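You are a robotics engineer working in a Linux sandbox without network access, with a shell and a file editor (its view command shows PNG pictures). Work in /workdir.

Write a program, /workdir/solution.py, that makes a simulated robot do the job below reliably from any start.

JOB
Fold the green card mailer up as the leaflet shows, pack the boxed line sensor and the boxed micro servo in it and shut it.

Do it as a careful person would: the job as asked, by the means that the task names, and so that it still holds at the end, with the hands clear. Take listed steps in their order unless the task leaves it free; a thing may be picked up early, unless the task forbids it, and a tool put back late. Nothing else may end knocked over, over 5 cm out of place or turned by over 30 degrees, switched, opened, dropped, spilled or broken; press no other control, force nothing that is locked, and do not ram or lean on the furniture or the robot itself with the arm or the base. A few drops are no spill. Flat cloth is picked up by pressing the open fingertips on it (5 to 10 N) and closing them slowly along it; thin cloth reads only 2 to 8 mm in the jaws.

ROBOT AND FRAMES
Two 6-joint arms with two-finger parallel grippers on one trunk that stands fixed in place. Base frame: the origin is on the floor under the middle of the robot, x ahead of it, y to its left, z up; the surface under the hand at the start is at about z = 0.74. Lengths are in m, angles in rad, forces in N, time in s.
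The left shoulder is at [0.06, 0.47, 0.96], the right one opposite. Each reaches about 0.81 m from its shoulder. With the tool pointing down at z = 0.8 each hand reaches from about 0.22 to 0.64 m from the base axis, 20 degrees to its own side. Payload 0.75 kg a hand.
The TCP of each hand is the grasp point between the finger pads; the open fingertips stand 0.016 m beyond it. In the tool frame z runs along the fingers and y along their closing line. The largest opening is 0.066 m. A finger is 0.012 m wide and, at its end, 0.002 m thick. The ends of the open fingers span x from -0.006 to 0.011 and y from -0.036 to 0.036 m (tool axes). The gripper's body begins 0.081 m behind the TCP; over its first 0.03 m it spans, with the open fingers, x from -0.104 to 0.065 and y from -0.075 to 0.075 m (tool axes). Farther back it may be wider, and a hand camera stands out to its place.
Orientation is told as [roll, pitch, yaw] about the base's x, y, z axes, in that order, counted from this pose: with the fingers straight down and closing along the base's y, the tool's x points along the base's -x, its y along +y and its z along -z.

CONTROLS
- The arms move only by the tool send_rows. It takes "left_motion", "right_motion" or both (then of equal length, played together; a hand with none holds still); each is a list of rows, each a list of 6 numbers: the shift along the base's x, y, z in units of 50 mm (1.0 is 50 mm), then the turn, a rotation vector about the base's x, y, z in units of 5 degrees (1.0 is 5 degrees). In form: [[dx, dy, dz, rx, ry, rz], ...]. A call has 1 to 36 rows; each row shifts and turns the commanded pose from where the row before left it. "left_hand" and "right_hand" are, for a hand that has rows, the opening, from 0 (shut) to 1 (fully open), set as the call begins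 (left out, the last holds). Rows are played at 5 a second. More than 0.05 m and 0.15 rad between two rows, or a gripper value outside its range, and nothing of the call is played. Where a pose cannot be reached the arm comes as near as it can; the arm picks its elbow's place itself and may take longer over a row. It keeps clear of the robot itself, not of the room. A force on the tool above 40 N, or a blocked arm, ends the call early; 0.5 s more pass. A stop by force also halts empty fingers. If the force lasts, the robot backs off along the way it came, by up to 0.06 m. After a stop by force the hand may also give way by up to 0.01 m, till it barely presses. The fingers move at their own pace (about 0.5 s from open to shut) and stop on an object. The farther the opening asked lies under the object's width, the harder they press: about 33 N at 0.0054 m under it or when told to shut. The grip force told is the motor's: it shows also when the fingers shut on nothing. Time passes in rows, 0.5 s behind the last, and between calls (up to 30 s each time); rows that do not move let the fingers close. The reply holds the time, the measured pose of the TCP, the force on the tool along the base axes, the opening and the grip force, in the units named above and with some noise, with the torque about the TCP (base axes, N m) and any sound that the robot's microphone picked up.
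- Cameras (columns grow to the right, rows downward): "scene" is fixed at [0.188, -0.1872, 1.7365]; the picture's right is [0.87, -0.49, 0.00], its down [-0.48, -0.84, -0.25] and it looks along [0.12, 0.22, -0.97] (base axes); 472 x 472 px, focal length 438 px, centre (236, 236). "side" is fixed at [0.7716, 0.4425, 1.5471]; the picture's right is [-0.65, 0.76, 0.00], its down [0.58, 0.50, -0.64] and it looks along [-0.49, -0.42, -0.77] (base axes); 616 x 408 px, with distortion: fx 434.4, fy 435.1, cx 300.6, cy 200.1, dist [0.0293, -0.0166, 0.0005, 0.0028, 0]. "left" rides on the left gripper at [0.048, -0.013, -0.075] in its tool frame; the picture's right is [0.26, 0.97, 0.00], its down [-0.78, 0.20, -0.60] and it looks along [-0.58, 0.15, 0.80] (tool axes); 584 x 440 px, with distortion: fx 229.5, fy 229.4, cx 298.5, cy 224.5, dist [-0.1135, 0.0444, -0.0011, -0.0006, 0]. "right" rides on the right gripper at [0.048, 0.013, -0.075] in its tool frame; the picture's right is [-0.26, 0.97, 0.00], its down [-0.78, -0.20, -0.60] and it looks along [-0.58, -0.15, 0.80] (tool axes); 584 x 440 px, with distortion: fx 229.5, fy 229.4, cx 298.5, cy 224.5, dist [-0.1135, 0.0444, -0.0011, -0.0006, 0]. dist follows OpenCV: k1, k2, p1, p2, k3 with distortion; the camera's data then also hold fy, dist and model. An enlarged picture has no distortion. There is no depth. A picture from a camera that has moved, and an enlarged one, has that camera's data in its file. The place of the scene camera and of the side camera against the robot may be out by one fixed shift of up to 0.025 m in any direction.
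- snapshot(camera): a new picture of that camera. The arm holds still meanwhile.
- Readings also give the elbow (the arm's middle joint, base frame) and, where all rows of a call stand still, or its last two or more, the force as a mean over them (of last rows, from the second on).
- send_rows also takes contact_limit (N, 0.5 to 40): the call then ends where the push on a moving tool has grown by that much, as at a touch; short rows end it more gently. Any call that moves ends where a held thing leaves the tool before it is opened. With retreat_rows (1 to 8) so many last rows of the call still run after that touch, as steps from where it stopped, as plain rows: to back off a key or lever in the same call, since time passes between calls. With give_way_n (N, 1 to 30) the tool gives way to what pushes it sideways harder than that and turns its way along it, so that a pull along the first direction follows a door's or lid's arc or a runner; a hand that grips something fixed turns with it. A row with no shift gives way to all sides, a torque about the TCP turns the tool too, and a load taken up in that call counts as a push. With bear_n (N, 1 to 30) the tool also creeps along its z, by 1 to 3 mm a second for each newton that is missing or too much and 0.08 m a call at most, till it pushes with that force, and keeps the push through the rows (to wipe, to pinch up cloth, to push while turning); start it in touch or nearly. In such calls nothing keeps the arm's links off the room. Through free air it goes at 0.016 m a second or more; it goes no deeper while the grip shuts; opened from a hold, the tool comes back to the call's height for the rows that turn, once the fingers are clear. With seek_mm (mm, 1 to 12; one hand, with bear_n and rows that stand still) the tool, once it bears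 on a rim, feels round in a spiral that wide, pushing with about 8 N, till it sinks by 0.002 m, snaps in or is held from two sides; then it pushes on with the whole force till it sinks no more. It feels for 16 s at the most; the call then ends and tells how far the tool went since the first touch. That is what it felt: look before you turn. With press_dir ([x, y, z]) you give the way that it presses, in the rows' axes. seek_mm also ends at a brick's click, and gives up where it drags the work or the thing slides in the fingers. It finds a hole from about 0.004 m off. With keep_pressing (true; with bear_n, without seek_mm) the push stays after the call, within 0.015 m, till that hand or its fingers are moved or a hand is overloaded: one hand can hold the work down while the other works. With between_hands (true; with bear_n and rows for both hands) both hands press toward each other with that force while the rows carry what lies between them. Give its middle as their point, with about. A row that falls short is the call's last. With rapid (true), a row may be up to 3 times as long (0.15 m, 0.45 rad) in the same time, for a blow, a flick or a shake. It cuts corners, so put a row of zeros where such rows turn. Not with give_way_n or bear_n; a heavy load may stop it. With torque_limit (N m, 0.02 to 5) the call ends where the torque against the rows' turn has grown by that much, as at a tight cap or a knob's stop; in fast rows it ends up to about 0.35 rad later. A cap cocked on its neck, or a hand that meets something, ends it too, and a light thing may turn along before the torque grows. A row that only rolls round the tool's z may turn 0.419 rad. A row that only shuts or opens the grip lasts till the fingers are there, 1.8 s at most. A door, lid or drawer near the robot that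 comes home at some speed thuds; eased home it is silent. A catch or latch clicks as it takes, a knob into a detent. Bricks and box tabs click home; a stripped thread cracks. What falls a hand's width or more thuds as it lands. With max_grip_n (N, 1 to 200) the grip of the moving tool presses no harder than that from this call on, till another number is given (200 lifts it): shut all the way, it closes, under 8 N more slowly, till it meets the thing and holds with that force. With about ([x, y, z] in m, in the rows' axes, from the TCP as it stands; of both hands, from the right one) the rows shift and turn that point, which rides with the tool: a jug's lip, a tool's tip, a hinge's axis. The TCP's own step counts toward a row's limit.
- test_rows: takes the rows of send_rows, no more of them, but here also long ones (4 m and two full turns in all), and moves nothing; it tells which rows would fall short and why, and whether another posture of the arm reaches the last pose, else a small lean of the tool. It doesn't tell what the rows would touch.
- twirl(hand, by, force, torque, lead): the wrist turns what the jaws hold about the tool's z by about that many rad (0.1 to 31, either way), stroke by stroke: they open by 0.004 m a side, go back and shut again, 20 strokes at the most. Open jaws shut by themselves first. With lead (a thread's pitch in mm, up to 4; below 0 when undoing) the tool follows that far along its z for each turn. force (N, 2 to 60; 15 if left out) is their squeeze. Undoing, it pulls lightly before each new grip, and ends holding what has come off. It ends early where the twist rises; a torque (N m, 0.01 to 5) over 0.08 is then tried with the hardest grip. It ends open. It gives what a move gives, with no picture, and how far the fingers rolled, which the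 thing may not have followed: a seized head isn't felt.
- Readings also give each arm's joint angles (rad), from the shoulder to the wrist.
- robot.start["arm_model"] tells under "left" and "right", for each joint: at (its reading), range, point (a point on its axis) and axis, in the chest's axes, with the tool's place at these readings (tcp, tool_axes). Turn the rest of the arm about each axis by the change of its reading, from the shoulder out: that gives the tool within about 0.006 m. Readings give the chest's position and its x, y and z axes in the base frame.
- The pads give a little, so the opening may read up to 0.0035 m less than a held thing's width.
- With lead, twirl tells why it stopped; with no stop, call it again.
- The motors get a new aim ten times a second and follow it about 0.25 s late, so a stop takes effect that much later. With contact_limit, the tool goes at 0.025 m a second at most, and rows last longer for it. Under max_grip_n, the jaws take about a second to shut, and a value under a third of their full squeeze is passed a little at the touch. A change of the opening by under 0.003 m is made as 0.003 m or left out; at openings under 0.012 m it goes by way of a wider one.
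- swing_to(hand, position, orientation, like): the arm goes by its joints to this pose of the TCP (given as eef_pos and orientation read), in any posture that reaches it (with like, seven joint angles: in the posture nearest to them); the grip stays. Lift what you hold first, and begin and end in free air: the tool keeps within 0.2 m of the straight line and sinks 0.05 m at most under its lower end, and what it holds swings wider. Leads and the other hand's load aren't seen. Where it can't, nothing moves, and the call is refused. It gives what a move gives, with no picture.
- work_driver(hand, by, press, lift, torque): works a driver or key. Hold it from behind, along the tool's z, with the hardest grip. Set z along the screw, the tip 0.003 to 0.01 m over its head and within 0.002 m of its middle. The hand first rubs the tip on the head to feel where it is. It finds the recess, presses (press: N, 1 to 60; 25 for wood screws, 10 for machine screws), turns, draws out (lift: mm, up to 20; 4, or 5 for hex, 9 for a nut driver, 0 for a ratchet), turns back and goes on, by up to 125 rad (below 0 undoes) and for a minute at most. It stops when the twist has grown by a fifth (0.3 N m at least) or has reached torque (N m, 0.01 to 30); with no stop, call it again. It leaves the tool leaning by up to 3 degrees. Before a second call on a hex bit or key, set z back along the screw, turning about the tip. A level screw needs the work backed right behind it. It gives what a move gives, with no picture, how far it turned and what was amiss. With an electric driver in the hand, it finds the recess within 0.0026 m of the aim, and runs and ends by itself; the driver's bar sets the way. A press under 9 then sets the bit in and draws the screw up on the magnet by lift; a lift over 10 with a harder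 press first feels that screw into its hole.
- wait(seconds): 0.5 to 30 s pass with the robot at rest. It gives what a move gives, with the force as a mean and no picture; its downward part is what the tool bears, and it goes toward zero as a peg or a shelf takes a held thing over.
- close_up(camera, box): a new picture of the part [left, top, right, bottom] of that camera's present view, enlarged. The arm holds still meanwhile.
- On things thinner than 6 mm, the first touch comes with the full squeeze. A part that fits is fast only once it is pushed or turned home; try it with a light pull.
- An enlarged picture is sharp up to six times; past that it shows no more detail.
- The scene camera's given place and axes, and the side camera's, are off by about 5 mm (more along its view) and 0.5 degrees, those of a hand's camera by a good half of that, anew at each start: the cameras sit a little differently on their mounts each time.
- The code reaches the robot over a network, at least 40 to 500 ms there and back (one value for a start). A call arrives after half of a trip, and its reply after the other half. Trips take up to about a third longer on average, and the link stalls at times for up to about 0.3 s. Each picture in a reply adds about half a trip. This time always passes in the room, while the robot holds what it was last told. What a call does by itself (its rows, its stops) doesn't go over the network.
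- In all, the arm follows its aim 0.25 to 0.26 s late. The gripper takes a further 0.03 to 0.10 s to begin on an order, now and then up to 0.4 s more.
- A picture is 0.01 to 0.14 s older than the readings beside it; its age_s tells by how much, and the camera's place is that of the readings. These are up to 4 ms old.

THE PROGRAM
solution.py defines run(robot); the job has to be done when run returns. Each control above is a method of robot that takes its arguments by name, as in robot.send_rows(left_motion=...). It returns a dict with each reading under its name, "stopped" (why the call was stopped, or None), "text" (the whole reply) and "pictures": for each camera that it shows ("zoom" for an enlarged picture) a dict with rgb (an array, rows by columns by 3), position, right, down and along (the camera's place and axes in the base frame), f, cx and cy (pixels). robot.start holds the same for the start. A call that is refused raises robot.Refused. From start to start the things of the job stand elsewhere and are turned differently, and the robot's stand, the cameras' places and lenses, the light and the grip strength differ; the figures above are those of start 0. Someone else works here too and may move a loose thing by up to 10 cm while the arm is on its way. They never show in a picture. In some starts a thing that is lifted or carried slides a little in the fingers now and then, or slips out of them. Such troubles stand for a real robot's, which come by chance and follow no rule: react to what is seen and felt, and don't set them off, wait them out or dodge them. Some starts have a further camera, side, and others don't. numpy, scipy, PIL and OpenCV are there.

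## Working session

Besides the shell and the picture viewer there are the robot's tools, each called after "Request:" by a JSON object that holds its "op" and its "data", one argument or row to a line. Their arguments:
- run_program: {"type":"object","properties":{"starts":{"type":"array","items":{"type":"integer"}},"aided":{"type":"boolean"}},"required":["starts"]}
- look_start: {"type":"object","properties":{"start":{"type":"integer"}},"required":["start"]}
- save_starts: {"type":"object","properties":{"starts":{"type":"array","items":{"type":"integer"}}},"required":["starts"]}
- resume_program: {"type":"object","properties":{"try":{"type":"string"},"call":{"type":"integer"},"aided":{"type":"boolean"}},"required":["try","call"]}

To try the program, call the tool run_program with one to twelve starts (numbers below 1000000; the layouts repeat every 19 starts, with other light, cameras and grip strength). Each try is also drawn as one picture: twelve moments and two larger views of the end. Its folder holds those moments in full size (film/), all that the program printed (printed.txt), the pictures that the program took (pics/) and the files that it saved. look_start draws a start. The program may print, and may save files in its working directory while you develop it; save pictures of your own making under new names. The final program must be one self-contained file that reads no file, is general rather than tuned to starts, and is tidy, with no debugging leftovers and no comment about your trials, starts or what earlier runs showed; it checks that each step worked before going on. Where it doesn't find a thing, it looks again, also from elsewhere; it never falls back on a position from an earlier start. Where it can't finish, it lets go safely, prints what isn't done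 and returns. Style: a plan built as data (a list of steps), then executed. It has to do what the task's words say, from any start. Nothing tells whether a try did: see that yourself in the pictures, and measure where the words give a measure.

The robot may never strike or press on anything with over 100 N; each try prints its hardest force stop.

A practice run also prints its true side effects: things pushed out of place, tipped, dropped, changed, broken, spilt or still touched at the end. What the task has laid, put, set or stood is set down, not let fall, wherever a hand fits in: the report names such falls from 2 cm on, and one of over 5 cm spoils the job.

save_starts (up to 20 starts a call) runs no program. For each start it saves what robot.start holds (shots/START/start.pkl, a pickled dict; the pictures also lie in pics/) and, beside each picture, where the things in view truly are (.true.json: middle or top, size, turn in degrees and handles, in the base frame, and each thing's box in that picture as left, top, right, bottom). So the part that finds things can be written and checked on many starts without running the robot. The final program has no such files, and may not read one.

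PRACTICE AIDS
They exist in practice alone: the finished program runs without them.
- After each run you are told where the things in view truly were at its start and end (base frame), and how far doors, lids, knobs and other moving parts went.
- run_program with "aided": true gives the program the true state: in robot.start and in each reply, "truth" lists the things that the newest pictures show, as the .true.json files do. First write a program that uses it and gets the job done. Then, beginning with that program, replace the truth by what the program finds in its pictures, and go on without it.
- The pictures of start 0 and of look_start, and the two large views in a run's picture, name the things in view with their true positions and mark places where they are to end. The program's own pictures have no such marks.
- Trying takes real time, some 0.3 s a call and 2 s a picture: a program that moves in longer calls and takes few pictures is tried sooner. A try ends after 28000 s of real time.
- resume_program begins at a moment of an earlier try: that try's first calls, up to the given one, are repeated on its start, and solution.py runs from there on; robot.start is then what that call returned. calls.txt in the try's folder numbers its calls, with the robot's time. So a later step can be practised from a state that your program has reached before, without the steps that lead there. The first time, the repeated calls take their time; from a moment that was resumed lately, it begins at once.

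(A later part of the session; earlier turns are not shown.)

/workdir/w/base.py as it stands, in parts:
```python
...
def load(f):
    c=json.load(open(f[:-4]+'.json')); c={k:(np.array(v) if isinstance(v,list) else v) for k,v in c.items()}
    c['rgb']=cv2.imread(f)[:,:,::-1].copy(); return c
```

```bash
cd /workdir; cat w/base.py w/kin.py w/model.py
```

```text
import numpy as np, json, cv2, time
from scipy.spatial.transform import Rotation as Rot
R0=np.diag([-1.,1,-1])
def rot_of(rpy): return Rot.from_euler('xyz',rpy).as_matrix()@R0
def rpy_of(R): return Rot.from_matrix(R@R0).as_euler('xyz')
def rv(v): return Rot.from_rotvec(v).as_matrix()
def unit(v): v=np.asarray(v,float); return v/np.linalg.norm(v)
def frame(z,y):
    z=unit(z); y=np.asarray(y,float); y=unit(y-z*(y@z)); return np.column_stack([np.cross(y,z),y,z])
def f3(v,n=1): return '['+' '.join(f'{x:.{n}f}' for x in np.ravel(v))+']'
class Bot:
    def __init__(s,robot):
        s.r=robot; s.last=robot.start
        s.cmd={h:s.pose(h) for h in('left','right')}
    def pose(s,h): return np.array(s.last[h+'_eef_pos']),rot_of(s.last[h+'_orientation'])
    def move(s,speed=0.02,turn=0.1,settle=0,**kw):
        paths={h:kw.pop(h) for h in('left','right') if h in kw}
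        rows={h:[] for h in paths}
        for k in range(max(len(p) for p in paths.values())):
            seg={}
            for h,p in paths.items():
                P,R=p[min(k,len(p)-1)]
                seg[h]=(np.array(P)-s.cmd[h][0],Rot.from_matrix(R@s.cmd[h][1].T).as_rotvec()); s.cmd[h]=(np.array(P,float),R)
            n=int(max(1,np.ceil(max(max(np.linalg.norm(d)/speed,np.linalg.norm(w)/turn) for d,w in seg.values()))))
            for h,(d,w) in seg.items(): rows[h]+=[list(d/n/0.05)+list(w/n/np.radians(5))]*n
        for h in rows: rows[h]+=[[0]*6]*settle
        N=len(rows[h])
        for i in range(0,N,36):
            s.last=s.r.send_rows(**{h+'_motion':rows[h][i:i+36] for h in rows},**kw)
            if s.last['stopped']:
                print('STOPPED',s.last['stopped'])
                for h in rows: s.cmd[h]=s.pose(h)
                break
        with open('log.jsonl','a') as f:
            f.write(json.dumps({'cmd':{h:[s.cmd[h][0].tolist(),s.cmd[h][1].tolist()] for h in s.cmd},'r':{k:v for k,v in s.last.items() if k not in('pictures',)}})+'\n')
        return s.last
    def show(s,h,tag=''):
        p,R=s.pose(h); c,Rc=s.cmd[h]
        print(tag,h,'t',s.last['time_s'],'pos',f3(p*1e3),'err',f3((p-c)*1e3),'rerr',f3(np.degrees(Rot.from_matrix(R@Rc.T).as_rotvec())),'F',s.last[h+'_wrist_force'],'w',s.last[h+'_grip_width'])
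def project(c,P):
    d=np.atleast_2d(P)-c['position']; z=d@c['along']; x=d@c['right']/z; y=d@c['down']/z
    if 'dist' in c:
        k1,k2,p1,p2,k3=c['dist']; r2=x*x+y*y; g=1+k1*r2+k2*r2*r2
        x,y=x*g+2*p1*x*y+p2*(r2+2*x*x),y*g+p1*(r2+2*y*y)+2*p2*x*y
    return np.column_stack([c['cx']+c['f']*x,c['cy']+c.get('fy',c['f'])*y])
def zoom(robot,cam,P,size):
    c=robot.start['pictures'][cam]; u,v=project(c,P)[0]; H,W=c['rgb'].shape[:2]
    r=size/2*c['f']/((np.array(P)-c['position'])@c['along']); rx=r*W/H
    u=np.clip(u,rx,W-rx); v=np.clip(v,r,H-r)
    return robot.close_up(camera=cam,box=[int(u-rx),int(v-r),int(u+rx),int(v+r)])
STD=('stops so','time_s','left_','right_','left joints','right joints','chest','taken')
def extra(r): return [l for l in r['text'].split('\n') if not l.startswith(STD)]
SH={'left':np.array([0.06,0.47,0.96]),'right':np.array([0.06,-0.47,0.96])}
def lean(az,tilt,y):
    az,tilt=np.radians([az,tilt]); return frame((np.sin(tilt)*np.cos(az),np.sin(tilt)*np.sin(az),-np.cos(tilt)),y)
def tip(P,R): return (np.array(P,float)-0.016*R[:,2],R)
def short(n):
    return n.replace('green card mailer','').replace('right','R').replace('left','L').replace(' wall','').replace(' ','')
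def angles(r): return {short(t['name']):t['now'] for t in r.get('truth',[]) if 'now' in t}
def state(r):
    o=''
    for t in r.get('truth',[]):
        if t['name']=='green card mailer': o=f"M{f3(np.array(t['centre'])*1e3,0)}{t['yaw']:.0f}/{t['tilt']} "
    return o+' '.join(f'{k}={v:.0f}' for k,v in sorted(angles(r).items()) if abs(v)>0.6)

def mk(b):
    def mv(tag,**k):
        r=b.move(**k); o=tag
        for h in('left','right'):
            if h in k:
                p,R=b.pose(h); c,Rc=b.cmd[h]; t=p+0.016*R[:,2]
                o+=f" {h[0]}tip{f3(t*1e3)} e{f3((t-c-0.016*Rc[:,2])*1e3,0)} F{f3(r[h+'_wrist_force'],0)}"
        print(o,state(r),*extra(r)); return r
    return mv
def load(f):
    c=json.load(open(f[:-4]+'.json')); c={k:(np.array(v) if isinstance(v,list) else v) for k,v in c.items()}
    c['rgb']=cv2.imread(f)[:,:,::-1].copy(); return c
L1=np.hypot(0.3,0.05955); A1=np.arctan2(0.05955,0.3); L2=0.3; L3=0.1997
def ry(a): c,s=np.cos(a),np.sin(a); return np.array([[c,0,s],[0,1,0],[-s,0,c]])
def rz(a): c,s=np.cos(a),np.sin(a); return np.array([[c,-s,0],[s,c,0],[0,0,1]])
def rx(a): c,s=np.cos(a),np.sin(a); return np.array([[1,0,0],[0,c,-s],[0,s,c]])
E=np.array([[0,0,1.],[0,1,0],[-1,0,0]])
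def fk(h,q):
    """q = six joints. Returns tcp, R, elbow, wrist."""
    g=1 if h=='right' else -1
    A=rz(g*q[0])@ry(q[1]); el=SH[h]+A@[0.05955,0,0.3]
    B=A@ry(q[2]-np.pi/2+0.0); wr=el+B@[L2,0,0]
    C=B@rx(g*q[3])@ry(q[4])@rx(g*q[5]); R=C@E
    return wr+L3*R[:,2],R,el,wr
def ik(h,p,R,flip=False):
    g=1 if h=='right' else -1
    w=np.array(p)-L3*R[:,2]-SH[h]; az=np.arctan2(w[1],w[0]); r=np.hypot(w[0],w[1]); d=np.hypot(r,w[2])
    if d>L1+L2: return None
    e=np.arctan2(w[2],r)+np.arccos((L1*L1+d*d-L2*L2)/(2*L1*d)); q1=np.pi/2-e-A1
    slope=np.arctan2(L1*np.sin(e)-w[2],r-L1*np.cos(e)); q2=slope-q1+np.pi/2
    M=(rz(az)@ry(slope)).T@R@E.T
    s=-1 if flip else 1
    b=s*np.arccos(np.clip(M[0,0],-1,1)); a=np.arctan2(s*M[1,0],-s*M[2,0]); c=np.arctan2(s*M[0,1],s*M[0,2])
    return np.array([g*az,q1,q2,g*a,b,g*c])
TIP=np.array([0.0036,0,0.0156])
def jac(h,q):
    """Jacobian of the fingertip."""
    p,R=fk(h,q)[:2]; p=p+R@TIP; J=np.zeros((6,6))
    for j in range(6):
        d=np.zeros(6); d[j]=1e-6; p2,R2=fk(h,q+d)[:2]; D=R2@R.T
        J[:3,j]=(p2+R2@TIP-p)/1e-6; J[3:,j]=np.array([D[2,1],D[0,2],D[1,0]])/1e-6
    return J
CARD=0.003
def _mirror(pts): return [(u,-v) for u,v in pts]
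def _panels():
    """name -> (parent, hinge point, hinge axis, outline); flat blank, mm, u towards the lid, v to the left."""
    def both(half): return half+_mirror(half)[::-1]
    notch=[(-113.4+11*np.cos(a),11.2*np.sin(a)) for a in np.radians([15,45,70,90])]
    P={'base':(None,(0,0),(1,0),both([(-54,93.3),(54.1,93.3)])),
       'front':('base',(-54,0),(0,1),both(notch+[(-113.4,91.2),(-54,91.2)])),
       'back':('base',(54.1,0),(0,-1),both([(54.1,91.2),(114.3,91.2)])),
       'lid':('back',(113,0),(0,-1),both([(113,83.3),(218.8,83.3)])),
       'tuck':('lid',(217.4,0),(0,-1),both([(217.4,77.7),(249,77.7),(257.2,76),(264.8,70.9),(269.2,64.1),(270.9,55.8)]))}
    ear=[(57.6,89.9),(57.6,135.8),(61.8,140.3),(95.5,140.2),(109.8,115),(111.2,89.9)]
    side={'outer':('base',93.3,[(-55.6,93.3),(-55.6,153.8),(55.6,153.8),(55.6,93.3)]),
          'top':('outer',152.3,[(-51.5,152.3),(-51.5,159.2),(51.5,159.2),(51.5,152.3)]),
          'inner':('top',159.15,[(-51.4,159.2),(-48.4,216.9),(-40,216.9),(-16,216.9),(16,216.9),(40,216.9),(48.4,216.9),(51.4,159.2)]),
          'fear':('front',89.9,[(-u,v) for u,v in ear]),'bear':('back',89.9,ear),
          'wing':('lid',81.85,[(116.5,81.85),(117.7,90.7),(121.6,99.2),(128,107.6),(137,116.3),(149,125.1),(160.8,132.3),(193.5,132.3),(212.2,81.85)])}
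    for s,g in(('L',1),('R',-1)):
        for n,(par,v,pts) in side.items():
            P[s+n]=(s+par if par in side else par,(0,g*v),(g,0),pts if g>0 else _mirror(pts))
    return {n:(par,np.array([*p,0])*1e-3,np.array([*a,0.]),np.array([(u,v,0) for u,v in pts])*1e-3) for n,(par,p,a,pts) in P.items()}
PANELS=_panels()
def place_panels(pose,fold):
    """pose = (x, y, z of the card's mid-plane, yaw); fold = {panel: degrees}. -> {panel: (R, t)}"""
    out={'base':(rz(pose[3]),np.array(pose[:3],float))}
    for n,(par,p,a,_) in PANELS.items():
        if par:
            R,t=out[par]; H=rv(a*np.radians(fold.get(n,0))); out[n]=(R@H,t+R@(p-H@p))
    return out
def inside(poly,pts):
    x,y=pts[:,0:1],pts[:,1:2]; a=poly; b=np.roll(poly,-1,0)
    with np.errstate(divide='ignore',invalid='ignore'):
        hit=((a[:,1]>y)!=(b[:,1]>y))&(x<a[:,0]+(y-a[:,1])*(b[:,0]-a[:,0])/(b[:,1]-a[:,1]))
    return hit.sum(1)%2==1
def _rim(step=0.004):
    rows=[]
    for n,(_,_,_,poly) in PANELS.items():
        for a,b in zip(poly,np.roll(poly,-1,0)):
            L=np.linalg.norm(b-a); t=(b-a)/L; o=np.array([t[1],-t[0],0])
            if inside(poly,((a+b)/2+3e-4*o)[None])[0]: o=-o
            k=max(1,int((L-0.002)/step))
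            for s in (np.arange(k)+0.5)/k:
                p=a+(b-a)*s
                if n[1:]=='inner' and abs(p[1])>0.216 and 0.015<abs(p[0])<0.041: continue
                rows.append((n,p,t,o))
    names=np.array([r[0] for r in rows]); P,T,O=(np.array([r[i] for r in rows]) for i in(1,2,3))
    free=np.ones(len(P),bool)
    for d in(0.001,0.004,0.007):
        for n in PANELS: free&=~inside(PANELS[n][3],P+d*O)
    return names,P,T,O,free
RIM=_rim()
```

```bash
cd /workdir; cat w/arm.py
```

```text
SIDES=('left','right'); SGN={'left':1,'right':-1}
DRAG=np.array([5,11.5,5,1,0,6])*1e-3
STIFF=np.array([43,265,227,78,37,10.4])
def logm(R): return Rot.from_matrix(R).as_rotvec()
def tip_of(h,q): p,R=fk(h,q)[:2]; return p+R@TIP,R
def joints_for(h,P,R): return ik(h,np.asarray(P)-R@TIP,R)
def sag(h,q):
    p,R,el,wr=fk(h,q); out=rz(-SGN[h]*q[0])[:,0]; c=p-0.12*R[:,2]-0.01*R[:,0]
    t2=9.81*(0.7*(wr-el)+0.9*(c-el))@out; t1=t2+9.81*2.6*(el-SH[h])@out
    return np.array([0,0.002*t1,0.0013*t2,0,0,0])
class Arm:
    def __init__(s,h,r):
        s.h=h; s.off=np.zeros(6); s.drag=np.zeros(6); s.bias=np.zeros(6); s.grip=1.0; s.read(r); s.restart()
    def read(s,r):
        h=s.h; s.q=np.delete(r[h+'_joint angles'],2); s.p=np.array(r[h+'_eef_pos']); s.R=rot_of(r[h+'_orientation'])
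        s.force=np.array(r[h+'_wrist_force']); s.width=r[h+'_grip_width']
    def restart(s): s.sent=(s.p,s.R); s.aim=s.q.copy(); s.drag[:]=0; s.push=np.zeros(3)
    def pose(s):
        P,R=tip_of(s.h,s.q+s.off); return P+s.p-fk(s.h,s.q)[0],R
    def goal(s): return tip_of(s.h,s.aim+s.off)
    def error(s):
        (P,R),(Pg,Rg)=s.pose(),s.goal(); return np.r_[P-Pg,logm(R@Rg.T)]
    def row(s,q):
        s.push=q[6:]; q=q[:6]-s.off; s.drag=np.clip(s.drag+(q-s.aim)/0.003,-1,1); s.aim=q
        P,R=tip_of(s.h,q+DRAG*s.drag-sag(s.h,q)+jac(s.h,q+s.off)[:3].T@s.push/STIFF); R=rv(-s.bias[3:])@R; p=P-s.bias[:3]-[0,0,0.007]-R@TIP
        d,w=p-s.sent[0],logm(R@s.sent[1].T); k=min(1,0.049/max(np.linalg.norm(d),1e-9),0.148/max(np.linalg.norm(w),1e-9))
        s.sent=(s.sent[0]+k*d,rv(k*w)@s.sent[1])
        return [*(k*d/0.05),*(k*w/np.radians(5))]
    def leg(s,x0,by_joints,P,R,F=(0,0,0)):
        """function of 0..1 -> joints and push"""
        q1=joints_for(s.h,P,R)
        if q1 is None: raise ValueError(f'{s.h} out of reach {P}')
        x1=np.r_[q1,F]
        if by_joints: return lambda t:x0+(x1-x0)*t
        P0,Ra=tip_of(s.h,x0); w=logm(R@Ra.T)
        return lambda t:np.r_[joints_for(s.h,P0+(P-P0)*t,rv(w*t)@Ra),(x0+(x1-x0)*t)[6:]]
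class Rig:
    def __init__(s,robot):
        s.robot=robot; s.last=robot.start; s.arm={h:Arm(h,robot.start) for h in SIDES}; s.calls=0
    def go(s,paths,speed=0.1,grip=None,by_joints=False,rest=0,learn=False,**kw):
        """paths: {hand: [(P,R),...]}; speed m/s"""
        n=max(len(p) for p in paths.values()); at={h:np.r_[s.arm[h].aim+s.arm[h].off,s.arm[h].push] for h in paths}; pts={h:[at[h]] for h in paths}; T=[0]
        for k in range(n):
            legs={h:s.arm[h].leg(at[h],by_joints,*p[min(k,len(p)-1)]) for h,p in paths.items()}
            for t in np.linspace(0,1,9)[1:]:
                dt=1e-6
                for h in paths:
                    q=legs[h](t); (P0,Ra),(P1,Rb)=tip_of(h,at[h]),tip_of(h,q)
                    dt=max(dt,np.linalg.norm(P1-P0)/speed,np.linalg.norm(logm(Rb@Ra.T))/min(0.6,speed*12),np.abs(q-at[h])[:6].max()/min(1.0,speed*20),np.abs(q-at[h])[6:].max()/15); at[h]=q; pts[h].append(q)
                T.append(T[-1]+dt)
        N=max(1,int(np.ceil(T[-1]/0.2))); ts=np.r_[np.linspace(0,T[-1],N+1)[1:],[T[-1]]*rest]
        Q={h:np.column_stack([np.interp(ts,T,c) for c in np.array(pts[h]).T]) for h in paths}
        for h,g in (grip or {}).items(): s.arm[h].grip=g; kw[h+'_hand']=g
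        for i in range(0,len(ts),36):
            s.take(s.robot.send_rows(**{h+'_motion':[s.arm[h].row(q) for q in Q[h][i:i+36]] for h in paths},**kw))
            if s.last['stopped']:
                print('STOPPED',s.last['stopped'])
                for h in paths: s.arm[h].restart()
                return False
        if learn:
            for h in paths: s.arm[h].bias+=s.arm[h].error()*np.array([.7,.7,.7,.4,.4,.4])
        return True
    def take(s,r):
        s.last=r; s.calls+=1
        for a in s.arm.values(): a.read(r)
        with open('log.jsonl','a') as f:
            f.write(json.dumps({'arm':{h:{'sent':[a.sent[0].tolist(),a.sent[1].tolist()],'aim':a.aim.tolist(),'drag':a.drag.tolist(),'bias':a.bias.tolist(),'off':a.off.tolist(),'push':a.push.tolist(),'grip':a.grip} for h,a in s.arm.items()},'r':{k:v for k,v in r.items() if k!='pictures'}})+'\n')
    def restore(s,run):
        for l in open(f'/workdir/runs/{run}/log.jsonl'):
            d=json.loads(l)
            if d['r']['time_s']>s.robot.start['time_s']+1e-6: break
            keep=d
        for h,a in s.arm.items():
            d=keep['arm'][h]; a.sent=tuple(map(np.array,d['sent'])); a.grip=d['grip']
            for k in('aim','drag','bias','off','push'): setattr(a,k,np.array(d[k]))
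import pickle
class Dev:
    """Experiment helpers in the mailer frame (mm, z from the bench)."""
    def __init__(s,robot,start=7,run=None):
        s.rig=Rig(robot); s.robot=robot; pose,s.cal=pickle.load(open(f'/workdir/w/cal{start}.pkl','rb')); s.M=np.r_[pose[:2],0.74]; s.yaw=pose[2]; s.ang={}
        s.shift=pose-{7:(0.3552,0.0104,0),0:(0.3322,-0.0519,0.003)}[start]
        for h in SIDES: s.rig.arm[h].off=s.cal[h][:6]
        if run: s.rig.restore(run)
        s.track()
    def track(s):
        for t in s.rig.last.get('truth',[]):
            if t['name']=='green card mailer':
                c=np.array(t['centre'][:2])+s.shift[:2]; y=np.radians(t['yaw']+90)+s.shift[2]; s.seen=t
                if np.abs(c-s.M[:2]).max()>0.0009: s.M[:2]=c
                if abs(y-s.yaw)>0.012: s.yaw=y
        s.ang.update(angles(s.rig.last))
    def W(s,p,R,F=(0,0,0)): return s.M+rz(s.yaw)@np.array(p,float)*1e-3,rz(s.yaw)@R,rz(s.yaw)@F
    def go(s,tag,speed=0.1,quiet=False,**k):
        paths={h:[s.W(*x) for x in k.pop(h[0].upper())] for h in SIDES if h[0].upper() in k}
        M,yaw=s.M.copy(),s.yaw
        ok=s.rig.go(paths,speed,**k); o=tag; s.track()
        if tag=='drag' and 'Fake' in str(s.robot):
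            s.M[0]=0.395
            for t in s.rig.last['truth']:
                if t['name']=='green card mailer': t['centre'][0]=0.395-s.shift[0]
        for h in paths:
            a=s.rig.arm[h]; Q=rz(-yaw)
            o+=f" {h[0]}{f3(Q@(a.pose()[0]-M)*1e3)}e{f3(Q@a.error()[:3]*1e3,0)}F{f3(Q@a.force,0)}"
        if not quiet or not ok or extra(s.rig.last): print(o,state(s.rig.last),*extra(s.rig.last))
        return ok
    def shot(s,*cams):
        for c in cams: s.robot.snapshot(camera=c)
    def zoom(s,cam,p,size):
        import pickle
        c=pickle.load(open('/workdir/shots/7/start.pkl','rb'))['pictures'][cam]; P=s.W(p,np.eye(3))[0]; u,v=project(c,P)[0]; H,W=c['rgb'].shape[:2]
        r=size/2*c['f']/((P-c['position'])@c['along']); w=r*W/H
        u=np.clip(u,w,W-w); v=np.clip(v,r,H-r); s.robot.close_up(camera=cam,box=[int(u-w),int(v-r),int(u+w),int(v+r)])
def pad(X,R,s,gap,F=(0,0,0)): return (np.array(X,float)-s*gap/2*R[:,1],R,F)
def cs(a): return np.cos(np.radians(a)),np.sin(np.radians(a))
def about(H,e,a,r,off=0,n=(0,0,1)):
    c,s=cs(a); e=np.array(e,float); n=np.array(n,float)
    return np.array(H,float)+r*(c*e+s*n)+off*(s*e-c*n),c*e+s*n
def tool(du,dv,y):
    """Hand stands du, dv degrees towards +u, +v of its tip."""
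    return frame(-unit([np.tan(np.radians(du)),np.tan(np.radians(dv)),1]),y)
def joystick(H,e,L,R,top,N=5):
    """land, preload, arc with the pad of the open gripper's outer finger"""
    e=np.array(e,float); X=np.array(H,float)+e*L; X[2]=0; k=np.sign(R[:,1]@e)
    land=[pad(X+3*e+[0,0,7],R,k,66.6),pad(X+3*e,R,k,66.6,(0,0,-4))]
    load=[pad(X,R,k,66.6,-N*e+[0,0,-2])]
    arc=[]
    for a in np.linspace(0,top,int(top/10)+1)[1:]:
        P,d=about(H,e,a,L,1.2); arc.append(pad(P,R,k,66.6,-N*d))
    return land,load,arc
def on_panel(name,fold,p,Rl):
    R,t=place_panels((0,0,0.0015,0),fold)[name]; return R@np.array(p,float)+t*1e3,R@Rl
```

```bash
cd /workdir; cat w/steps.py w/e13.py w/dry.py w/mk.sh
```

```text
FAKE=lambda d:'Fake' in str(d.robot)
def wing_grasp(f,b,l,w,be=0,r=28):
    P,R=on_panel('Lwing',{'back':b,'lid':l,'Lwing':w},(180,81.85+r,0),rz(np.radians(-be))@frame((0,-1,0),(0,0,1)))
    H=np.array([-54,0,1.5]); Q=ry(np.radians(-f)); return H+Q@(P-H),Q@R
def sweep(fn,a,b,n=4): return [fn(*(np.array(a)+(np.array(b)-np.array(a))*t)) for t in np.linspace(0,1,n+1)[1:]]
def pin(u,v,R,F,z=5): return [((u,v,z),R),((u,v,z),R,(0,0,-F))]
def wing_lift(d):
    Rh=tool(-25,-22,(0,1,0)); Rl=tool(0,14,(0,1,0)); H=(177,81.85,1.5); e=(0,1,0); N=10
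    land,load,arc=joystick(H,e,50.45,Rl,75,N)
    d.go('to',0.2,L=[(land[0][0]+[0,0,80],Rl)],R=[((174,-45,80),Rh)],by_joints=True,grip={'right':0,'left':1},learn=True,quiet=True)
    d.go('to',0.1,L=[(land[0][0]+[0,0,8],Rl)],R=[((174,-45,18),Rh)],learn=True,rest=1,quiet=True)
    d.go('near',L=land[:1],R=[((174,-45,10),Rh)],learn=True,rest=1,quiet=True)
    d.zoom('scene',(170,70,0),0.12)
    d.go('land',0.03,L=land[1:],R=pin(174,-45,Rh,24),rest=1,quiet=True)
    d.go('load',0.02,L=load,R=[((174,-45,5),Rh,(0,N/2,-24))],rest=1)
    d.go('arc',0.04,L=arc)
    d.go('off',0.1,L=[pad((177,100,70),Rl,1,66.6),((177,140,70),Rl)],R=[((174,-45,8),Rh),((174,-45,50),Rh)],quiet=True)
    return 32 if FAKE(d) else d.ang.get('Llidwing',0)
def break_front(d,w):
    Rh=tool(0,-35,(-1,0,0)); g=wing_grasp
    d.go('turn',0.2,L=[(g(0,0,0,w,0,90)[0]+[0,0,40],g(0,0,0,w)[1])],R=[((-76,0,45),Rh)],by_joints=True,grip={'left':0.35},quiet=True,learn=True)
    d.go('pre',0.15,L=[g(0,0,0,w,0,70)],R=[((-76,0,14),Rh)],learn=True,rest=1,quiet=True)
    d.go('in',0.06,L=[g(0,0,0,w)],R=pin(-76,0,Rh,20),rest=1)
    d.go('pinch',L=[g(0,0,0,w)],grip={'left':0},rest=3,quiet=True); print(d.rig.arm['left'].width)
    d.zoom('scene',(20,0,40),0.14)
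    d.go('f25',0.1,L=sweep(g,(0,0,0,w),(25,12,3,15)))
    d.go('f68',0.15,L=sweep(g,(25,12,3,15),(68,8,2,10)))
    d.go('f0',0.15,L=sweep(g,(68,8,2,10),(0,8,2,25),6))
def crank_back(d):
    Rh=tool(0,-35,(-1,0,0)); Rp=tool(-22,-38,(-1,0,0)); g=wing_grasp; u,v=-12,-40
    d.go('repin',0.1,R=[((-76,0,8),Rh),((-66,0,45),Rh),((u,v,30),Rp),((u,v,14),Rp)],learn=True)
    d.go('pin',0.05,R=pin(u,v,Rp,22),rest=1,quiet=True)
    d.go('b55',0.1,L=sweep(g,(0,8,2,25,0),(0,28,12,15,4))+sweep(g,(0,28,12,15,4),(0,55,6,8,10)))
    du=395-d.M[0]*1e3; s=np.array([du,0,0]); P,R=g(0,55,6,8,10)
    d.go('drag',0.05,L=[(P,R),(P+s,R)],R=[((u,v,5),Rp,(0,0,-8)),((u+du,v,5),Rp,(3,0,-8))],rest=1)
    def gn(b,l,w,be,N): P,R=g(0,b,l,w,be); return P,R,-N*unit([P[0]-54,0,P[2]])
    d.go('b105',0.1,L=sweep(gn,(55,6,8,10,0),(102,6,0,20,8),5),R=[((u,v,5),Rp,(0,0,-22))],rest=1)
    d.go('leave',0.15,R=[((u,v,10),Rp),((u-25,v-40,45),Rp),((-60,-230,110),tool(-10,-20,(-1,0,0)))])
    d.go('b125',0.08,L=sweep(gn,(102,6,0,20,8),(125,7,0,26,3)))
    d.go('b147',0.08,L=sweep(gn,(125,7,0,26,3),(147,8,0,32,0)),rest=1)
    d.zoom('side',(20,0,30),0.2)
    d.rig.take(d.robot.wait(seconds=10)); print(state(d.rig.last))
    d.go('ret',0.1,L=sweep(gn,(147,8,0,32,0),(125,7,0,26,3))+sweep(gn,(125,7,0,26,3),(88,2,0,15,2)))
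    d.go('rel',0.1,L=[g(0,88,2,0,15)],grip={'left':0.8},rest=2,quiet=True)
    d.go('out',0.1,L=[g(0,88,2,0,15,90)],quiet=True)
    d.zoom('side',(30,0,60),0.22); d.rig.take(d.robot.wait(seconds=0.5)); print(state(d.rig.last))
def run(robot):
    d=Dev(robot); w=wing_lift(d)
    if w<25: return
    break_front(d,w); crank_back(d)
"""Kinematic dry run: python3 w/dry.py solution.py [run call]"""
import sys,pickle,os,json,io,contextlib
src=open(sys.argv[1]).read(); os.makedirs('/tmp/dry',exist_ok=True); os.chdir('/tmp/dry')
G={'__name__':'x'}; exec(src,G); globals().update({k:v for k,v in G.items() if not k.startswith('__')})
from scipy.spatial import cKDTree
def boxpts(x,y,z,n=4): return np.array([(a,b,c) for a in np.linspace(*x,n) for b in np.linspace(*y,n+2) for c in np.linspace(*z,3)])
def grip_pts(g):
    P=[boxpts((-20,25),(-65,65),(-111,-81)),boxpts((-25,25),(-22,22),(-200,-111)),boxpts((-104,-55),(-22,22),(-130,-81)),boxpts((35,65),(-28,28),(-100,-72))]
    for s in(1,-1):
        for d in(0,10,25,45,70,97):
            w=min(d*.38,24)
            P.append(np.array([(x,s*(33.3*g+y),15.6-d) for x in(-1.3-w,8.45+w) for y in(d*.115,1.3+min(d*.34,38))]))
    return np.vstack(P)*1e-3
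class Fake:
    class Refused(Exception): pass
    def __init__(s):
        s.start=pickle.load(open('/workdir/shots/7/start.pkl','rb')); s.t=0; s.g={'left':1,'right':1}
        if len(sys.argv)>2:
            T={l.split()[0]:float(l.split()[1]) for l in open(f'/workdir/runs/{sys.argv[2]}/calls.txt')}[sys.argv[3]]
            s.start=[r for r in (json.loads(l)['r'] for l in open(f'/workdir/runs/{sys.argv[2]}/log.jsonl')) if r['time_s']<=T+.06][-1]; s.t=s.start['time_s']; sys.stderr.write(f'from {s.t}\n')
        s.r=dict(s.start); s.r.pop('pictures',0); s.truth=s.r.get('truth',[]); s.rig=None
    def reply(s): return dict(s.r,time_s=s.t,stopped=None,text='')
    def pts(s,h,q):
        p,R=fk(h,q)[:2]; return p+grip_pts(s.g[h])@R.T
    def send_rows(s,**k):
        rig=sys._getframe(1).f_locals.get('s'); Q=sys._getframe(1).f_locals['Q']; i0=sys._getframe(1).f_locals['i']; n=max(len(k.get(h+'_motion',[])) for h in SIDES)
        for h in SIDES: s.g[h]=k.get(h+'_hand',s.g[h])
        worst={'table':9,'plate':9,'hands':9,'q4':9,'lim':9}
        for i in range(n):
            q={h:(Q[h][i0+i][:6] if h in Q else rig.arm[h].aim+rig.arm[h].off) for h in SIDES}; P={h:s.pts(h,q[h]) for h in SIDES}
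            worst['hands']=min(worst['hands'],cKDTree(P['left']).query(P['right'])[0].min())
            for h in Q:
                b=P[h][:288]; worst['table']=min(worst['table'],b[:,2].min()-0.74)
                worst['plate']=min(worst['plate'],np.maximum(P[h][:,0]-0.177,P[h][:,2]-0.833).min()); worst['q4']=min(worst['q4'],abs(q[h][4]))
                worst['lim']=min(worst['lim'],(q[h]-[-3,-1.815,0.035,-3.05,-1.83,-3.05]).min(),([3,1.22,3.107,3.05,2.2,3.05]-q[h]).min(),(q[h][2]-0.45))
        bad=[f'{a}={v*(1e3 if a in("table","plate","hands") else 1):.2f}' for a,v in worst.items() if v<{'table':.012,'plate':.012,'hands':.02,'q4':.22,'lim':.15}[a]]
        s.t+=n*.2+.7
        for h in Q:
            q=rig.arm[h].aim; p,R=fk(h,q)[:2]; s.r[h+'_eef_pos']=list(p); s.r[h+'_orientation']=list(rpy_of(R)); s.r[h+'_joint angles']=list(np.insert(q,2,0)); s.r[h+'_grip_width']=s.g[h]*.066
        f=sys._getframe(2).f_locals
        if bad or '-v' in os.environ.get('V',''): sys.stderr.write(f"{f.get('tag','')} n={n} {' '.join(bad)} "+' '.join(h[0]+f3(rig.arm[h].aim,2) for h in Q)+'\n')
        return s.reply()
    def wait(s,seconds): s.t+=seconds; return s.reply()
    def snapshot(s,**k): s.t+=.3; return {'pictures':{}}
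    close_up=snapshot
r=Fake()
with contextlib.redirect_stdout(io.StringIO()): G['run'](r)
print('sim time',round(r.t))
#!/bin/bash
# usage: w/mk.sh eN [run call]
cd /workdir; cat w/base.py w/kin.py w/model.py w/arm.py w/steps.py w/$1.py > solution.py; shift; python3 w/dry.py solution.py "$@"
```

View /workdir/w/leaf.png

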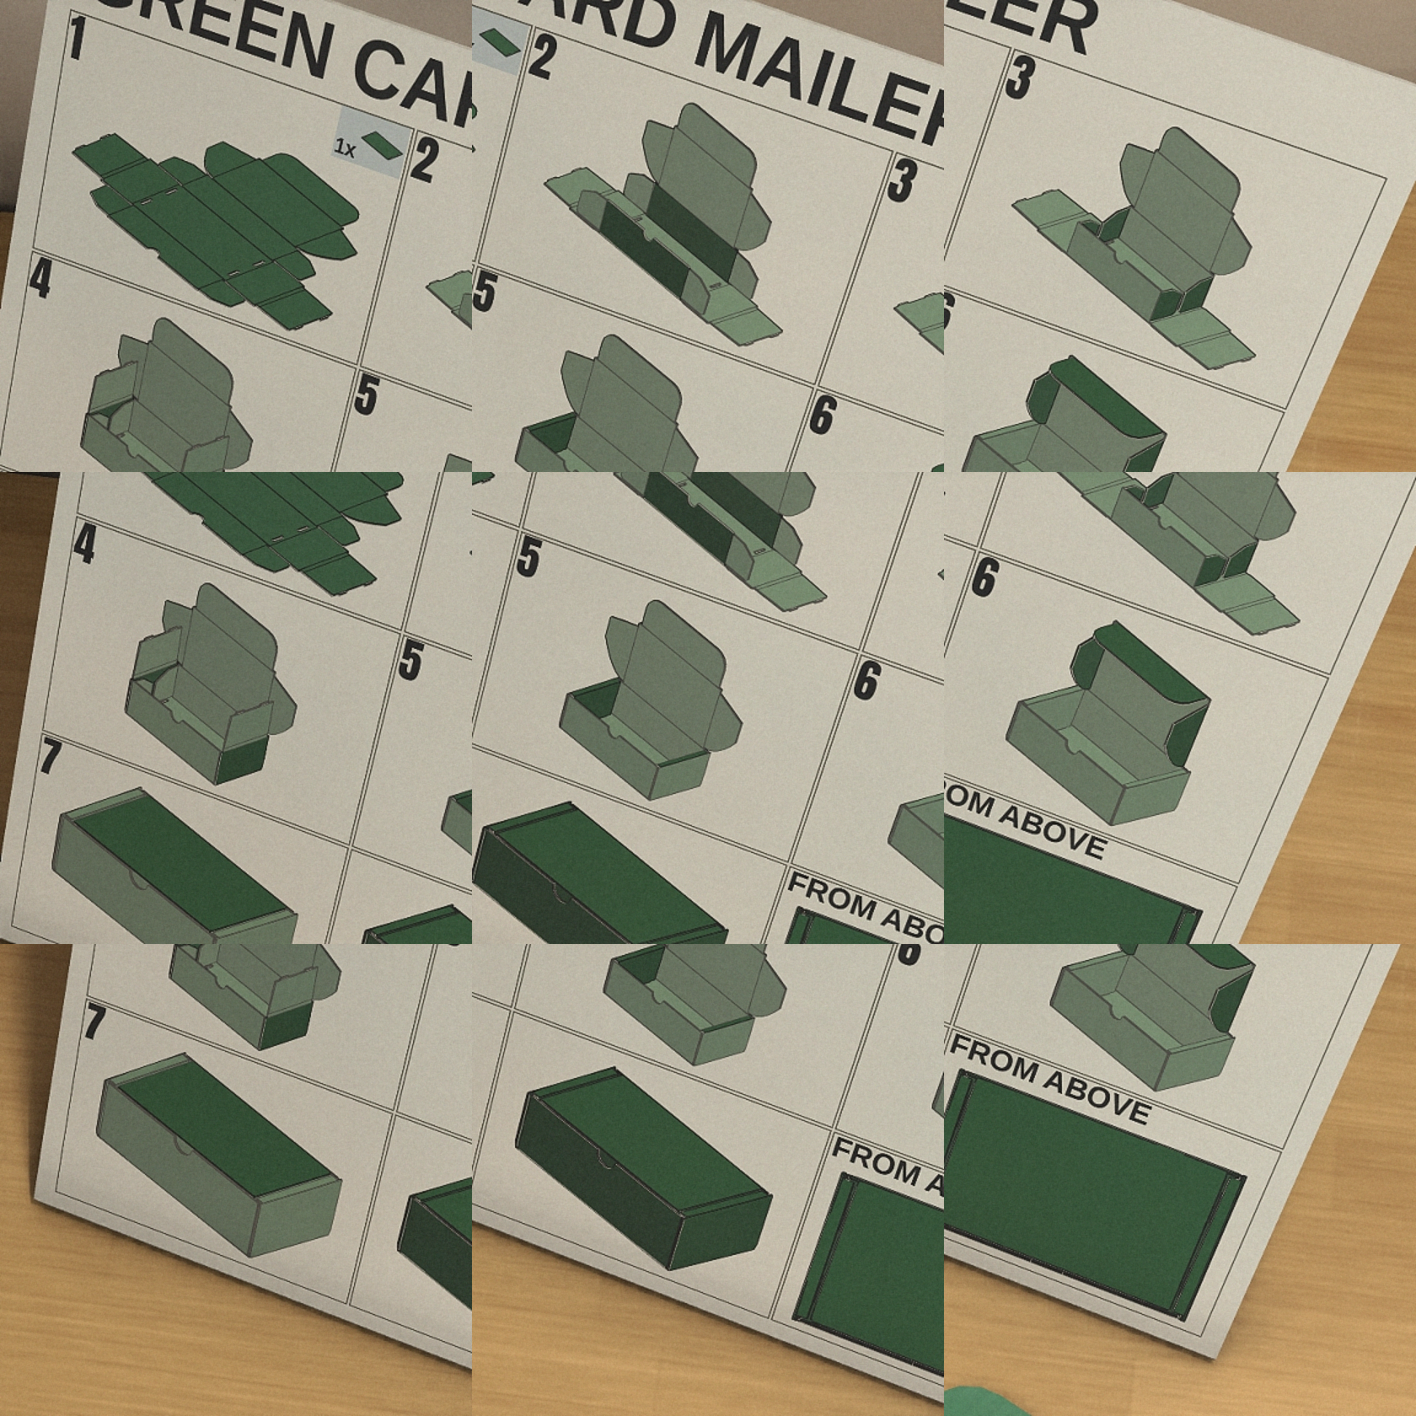

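View /workdir/runs/022_start7/film.png

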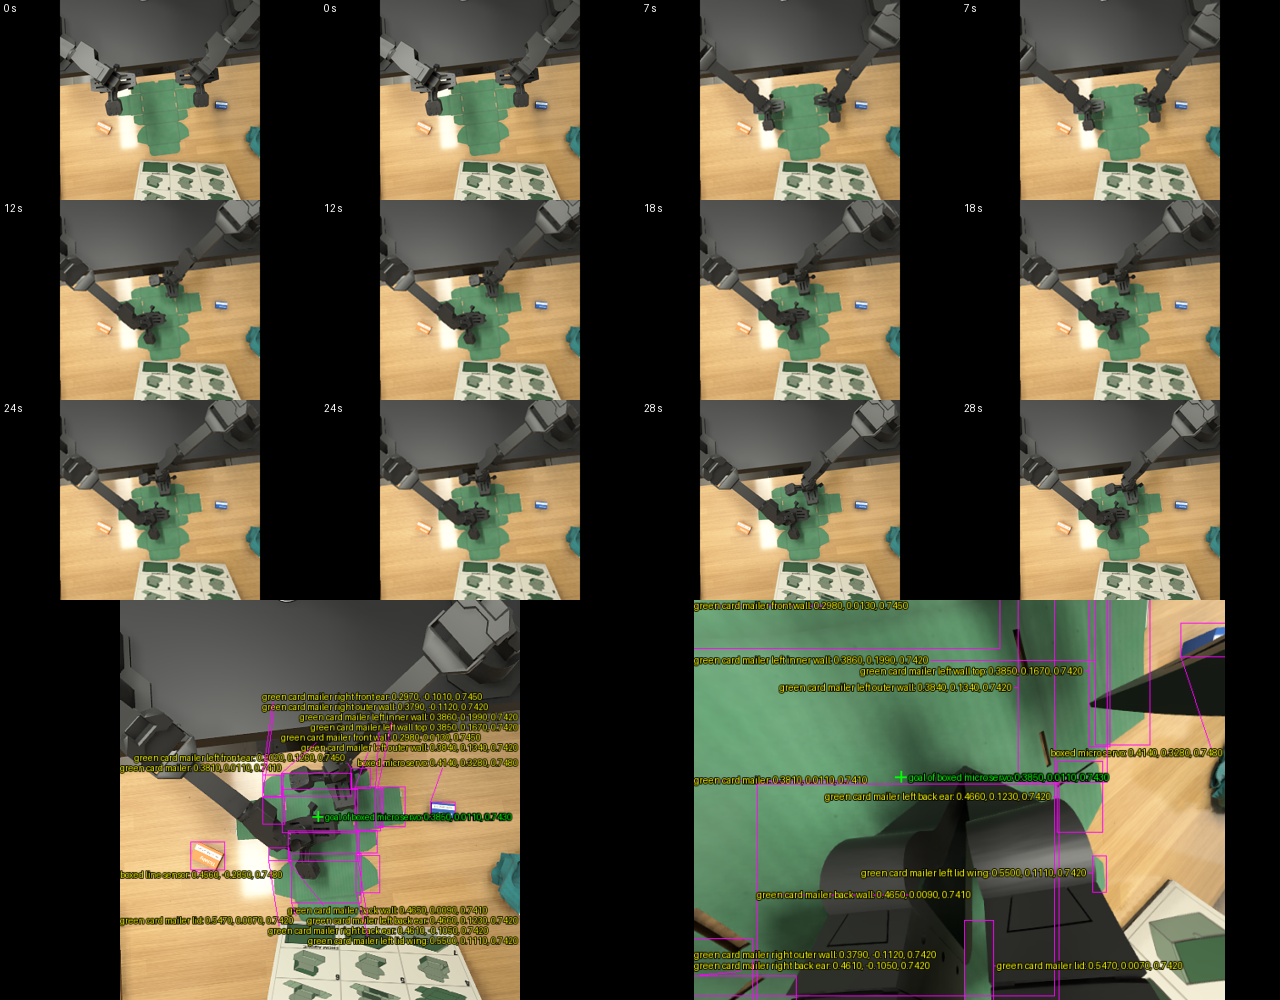

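```bash
cd /workdir; cat w/vis.py w/cal.py; python3 -c "
import json
for t in json.load(open('shots/7/pics/000_scene.true.json')): print(t)
" 2>&1 | head -40; ls shots/7 shots/7/pics
```

```text
def sample(img,uv):
    uv=np.asarray(uv,np.float32)-0.5
    return cv2.remap(img,uv[...,0],uv[...,1],cv2.INTER_LINEAR,borderMode=cv2.BORDER_CONSTANT,borderValue=(np.nan,)*3)
def is_green(c):
    return (c[...,1]>1.12*c[...,0]+2)&(c[...,1]>1.04*c[...,2])
def moved(cam,d,about):
    """The camera turned by d[3:] about a point and shifted by d[:3]."""
    Q=rv(d[3:]); c=dict(cam); c['position']=about+Q@(cam['position']-about)+d[:3]
    for k in('right','down','along'): c[k]=Q@cam[k]
    return c
def in_view(cam,P):
    d=P-cam['position']; z=d@cam['along']
    return (z>0.02)&(np.hypot(d@cam['right'],d@cam['down'])<1.9*z)
def find_edges(cam,img,P,T,O,N,reach):
    """For rim points (mid-plane), find the card's outline against the bench along the picture normal."""
    uv=project(cam,P); t=project(cam,P+1e-4*T)-uv; n=np.column_stack([t[:,1],-t[:,0]]); n/=np.linalg.norm(n,axis=1)[:,None]
    n*=np.sign(((project(cam,P+1e-4*O)-uv)*n).sum(1))[:,None]
    w=((project(cam,P+CARD/2*N)-uv)*n).sum(1)
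    Q=P+np.sign(w)[:,None]*CARD/2*N; uv=project(cam,Q)
    facing=((cam['position']-P)*O).sum(1)>0
    gap=np.where(facing,np.round(2*np.abs(w)),0).astype(int).clip(0,20)+3
    m=24; s=np.arange(-reach-m,reach+5); c=sample(img,uv[:,None]+s[None,:,None]*n[:,None])
    red=c[...,0]; k=np.arange(m,m+2*reach+1); i=np.arange(len(P))[:,None]
    step=(red[:,k+1]-red[:,k-1])/(red[:,k+1]+red[:,k-1]+40)
    green=is_green(c); out=c[:,k+3]
    ok=green[i,k[None]-gap[:,None]]&~green[:,k+3]&(out[...,0]>70)&(out[...,0]>out[...,1]*0.93)
    grad=np.nan_to_num(red[:,2:]-red[:,:-2])
    score=np.where(ok&(step>0.05),grad[:,k-1],0)*(1-0.5*np.abs(k-m-reach)/reach)
    j=score.argmax(1); i=i[:,0]; good=score[i,j]>0; j=j+m-1
    a,b,c_=grad[i,j-1],grad[i,j],grad[i,j+1]
    sub=np.clip(0.5*(a-c_)/np.minimum(a-2*b+c_,-1e-3),-1,1)
    return Q[good],n[good],((uv*n).sum(1)+s[j+1]+sub)[good]
def rim_points(pose,fold,panels):
    names,P,T,O,free=RIM; put=place_panels(pose,fold); out=[]
    for n in panels:
        k=(names==n)&free; R,t=put[n]
        out.append((P[k]@R.T+t,T[k]@R.T,O[k]@R.T,np.tile(R[:,2],(k.sum(),1))))
    return [np.vstack(x) for x in zip(*out)]
def solve(res,x,prior,soft,rounds=4):
    """Robust Gauss-Newton: res(x) in pixels, prior = sigma of x about zero."""
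    for _ in range(rounds):
        r=res(x); J=np.column_stack([(res(x+d)-r)/d.sum() for d in np.diag(np.minimum(prior*1e-3,1e-4))])
        w=1/(1+(r/soft)**2); H=(J.T*w)@J/9+np.diag(prior**-2.)
        x=x-np.linalg.solve(H,(J.T*w)@r/9+x/prior**2)
    return x,res(x),np.linalg.inv(H)
def fit_camera(cam,pose,fold,panels,about,prior,reaches=(24,14,8,4,3)):
    img=cv2.GaussianBlur(cam['rgb'].astype(np.float32),(0,0),0.6); pts=rim_points(pose,fold,panels); x=np.zeros(6)
    for reach in reaches:
        c=moved(cam,x,about); k=in_view(c,pts[0])
        if k.sum()<12: return None
        Q,n,d=find_edges(c,img,*[p[k] for p in pts],reach)
        if len(d)<12: return None
        x,r,C=solve(lambda x:(project(moved(cam,x,about),Q)*n).sum(1)-d,x,prior,reach/6)
    return x,r,C,Q
TABLE=0.74
def bench_map(cam,values,x0,y0,nx,ny,cell):
    """Resample per-pixel values onto a grid on the bench (rows along x, columns along y)."""
    X,Y=np.meshgrid(x0+cell*np.arange(nx),y0+cell*np.arange(ny),indexing='ij')
    P=np.column_stack([X.ravel(),Y.ravel(),np.full(X.size,TABLE+CARD/2)]); k=in_view(cam,P); uv=np.full((len(P),2),-9.)
    uv[k]=project(cam,P[k]); return np.nan_to_num(sample(values,uv.reshape(nx,ny,2)))
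def is_bench(c): return (c[...,0]>70)&(c[...,0]>0.97*c[...,1])
def match_blank(cam,centre,span,yaws,cell=0.003):
    """Best flat-blank pose (x, y, yaw) for the green in a picture, and the share of the blank that agrees."""
    img=cv2.GaussianBlur(cam['rgb'].astype(np.float32),(0,0),0.8); r=int(0.31/cell); n=int(span/cell)
    vote=bench_map(cam,is_green(img).astype(np.float32)-is_bench(img),centre[0]-(r+n)*cell,centre[1]-(r+n)*cell,2*(r+n)+1,2*(r+n)+1,cell)
    best=(-1,None)
    for yaw in yaws:
        m=np.zeros((2*r+1,2*r+1),np.uint8)
        for _,_,_,poly in PANELS.values(): cv2.fillPoly(m,[np.round((poly@rz(yaw).T)[:,1::-1]/cell+r).astype(np.int32)],1)
        t=2.0*m-cv2.dilate(m,np.ones((13,13),np.uint8)); s=cv2.matchTemplate(vote,t.astype(np.float32),cv2.TM_CCORR)/np.abs(t).sum()
        i,j=np.unravel_index(s.argmax(),s.shape)
        if s[i,j]>best[0]: best=(s[i,j],np.array([centre[0]+(i-n)*cell,centre[1]+(j-n)*cell,yaw]))
    return best[1],best[0]
def axes(cam): return np.column_stack([cam['right'],cam['down'],cam['along']])
def with_pose(cam,p,A): return dict(cam,position=p,right=A[:,0],down=A[:,1],along=A[:,2])
def hand_camera(cam,h,q,cal):
    """Where a hand's camera truly is; cal = joint offsets, mount shift, mount turn."""
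    (p0,Ra),(p1,Rb)=fk(h,q)[:2],fk(h,q+cal[:6])[:2]
    return with_pose(cam,p1+Rb@(Ra.T@(cam['position']-p0)+cal[6:9]),Rb@rv(cal[9:12])@Ra.T@axes(cam))
def in_box(cam,pose):
    Q=rz(-pose[2]); return with_pose(cam,Q@(cam['position']-[pose[0],pose[1],TABLE+CARD/2]),Q@axes(cam))
FLAT=(0,0,0,0)
def sight_blank(cam,pose,coarse):
    """Measure a camera's pose against the flat blank. -> (camera in the blank's frame, pivot, whitening matrix)"""
    if coarse:
        pose,share=match_blank(cam,pose,0.06,pose[2]+np.radians(np.arange(-10,11,2)))
        if share<0.08: return None
    c=in_box(cam,pose); about=c['position']-c['along']*c['position'][2]/min(c['along'][2],-0.7)
    prior=np.array([.02]*3+[.08]*3) if coarse else np.array([.008]*3+[.03]*3)
    fit=fit_camera(c,FLAT,{},list(PANELS),about,prior,(24,16,10,6,4,3) if coarse else (14,8,4,3))
    if fit is None or len(fit[1])<50 or np.median(np.abs(fit[1]))>0.3: return None
    C=fit[2]*0.05+np.diag([2.5e-4]*3+[1.5e-3]*3)**2
    return moved(c,fit[0],about),about,np.linalg.inv(np.linalg.cholesky(C))
def pose_gap(c,seen,about):
    D=axes(c)@axes(seen).T
    return np.r_[c['position']-about-D@(seen['position']-about),logm(D)]
CAL_PRIOR=np.array([.03,.015,.015,.06,.04,.08]+[.003]*3+[.005]*3)
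def bundle(sights,pose,cal,sigma=(.03,.03,.05)):
    """Joint offsets and camera mounts of both arms, and the blank's pose, from sights of the flat blank."""
    def res(x):
        c={'left':x[3:15],'right':x[15:]}
        return np.concatenate([(x[:3]-pose)/sigma,c['left']/CAL_PRIOR,c['right']/CAL_PRIOR]+
            [W@pose_gap(in_box(hand_camera(cam,h,q,c[h]),x[:3]),seen,about) for h,q,cam,(seen,about,W) in sights])
    x=np.r_[pose,cal['left'],cal['right']]
    for k in range(5):
        r=res(x); J=np.column_stack([(res(x+d)-r)/1e-6 for d in np.eye(27)*1e-6]); w=np.ones(len(r))
        if k>1: w[27:]=np.repeat((1+(r[27:].reshape(-1,6)**2).sum(1)/25)**-0.5,6)
        x=x-np.linalg.lstsq(J*w[:,None],r*w,rcond=None)[0]
    return x[:3],{'left':x[3:15],'right':x[15:]},res(x)[27:],np.linalg.inv(J.T@J)
time_s
things
shots/7:
pics
start.pkl

shots/7/pics:
000_left.json
000_left.png
000_left.true.json
000_right.json
000_right.png
000_right.true.json
000_scene.json
000_scene.png
000_scene.true.json
000_side.json
000_side.png
000_side.true.json
```

```bash
cd /workdir; sed -i "s/for t in s.rig.last\['truth'\]:/for t in s.rig.last.get('truth',[]):/" w/arm.py; V=-v w/mk.sh e13
```

```text
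sim time 75to n=8  l[0.60 0.88 0.91 0.14 1.19 0.58] r[0.77 0.80 1.19 -0.09 0.61 0.71]
to n=5  l[0.60 0.98 0.96 0.15 1.04 0.55] r[0.77 0.91 1.20 -0.09 0.48 0.72]
near n=2  l[0.60 0.99 0.96 0.16 1.03 0.54] r[0.77 0.93 1.20 -0.10 0.47 0.72]
land n=11  l[0.60 1.00 0.96 0.16 1.02 0.54] r[0.77 0.94 1.20 -0.10 0.46 0.72]
load n=5  l[0.61 1.01 0.95 0.16 1.02 0.55] r[0.77 0.94 1.20 -0.10 0.46 0.72]
arc n=9  l[0.66 1.04 0.71 0.13 1.21 0.65]
off n=12  l[0.54 0.82 1.10 0.16 1.07 0.49] r[0.77 0.85 1.20 -0.09 0.54 0.71]
turn n=27  l[0.28 0.77 1.50 1.17 1.01 2.68] r[1.04 0.58 1.80 0.89 0.39 -1.36]
pre n=3  l[0.31 0.90 1.45 1.23 0.96 2.60] r[1.04 0.65 1.79 1.05 0.35 -1.53]
in n=12  l[0.38 0.98 1.36 1.27 0.91 2.62] r[1.04 0.68 1.79 1.10 0.34 -1.58]
pinch n=4  l[0.38 0.98 1.36 1.27 0.91 2.62]
f25 n=7  l[0.38 0.69 1.82 1.81 1.06 1.54]
f68 n=6  l[0.51 0.30 2.31 2.07 1.18 0.71]
f0 n=11 table=11.08 l[0.37 0.94 1.48 1.50 0.94 2.26]
repin n=18 q4=0.13 lim=-0.03 r[0.99 0.62 1.95 2.54 0.18 -3.05]
pin n=10 q4=0.19 lim=-0.08 r[0.99 0.65 1.94 2.60 0.19 -3.11]
b55 n=8  l[0.37 0.75 1.78 1.67 1.13 1.21]
drag n=10 q4=0.17 lim=-0.08 l[0.34 0.83 1.59 1.60 1.14 1.33] r[0.91 0.69 1.83 2.11 0.18 -2.68]
b105 n=12 q4=0.17 l[0.45 0.55 2.05 1.78 0.97 0.29] r[0.91 0.69 1.84 2.11 0.18 -2.68]
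leave n=20 q4=0.17 r[0.66 0.08 2.24 0.31 0.52 -1.18]
b125 n=4  l[0.59 0.51 2.32 2.27 0.96 -0.48]
b147 n=5  l[0.79 0.71 2.43 2.77 1.30 -1.13]
ret n=11  l[0.38 0.67 1.83 1.61 1.11 0.74]
rel n=3  l[0.38 0.67 1.83 1.61 1.11 0.74]
out n=4  l[0.23 0.63 1.91 1.51 1.20 0.70]
```

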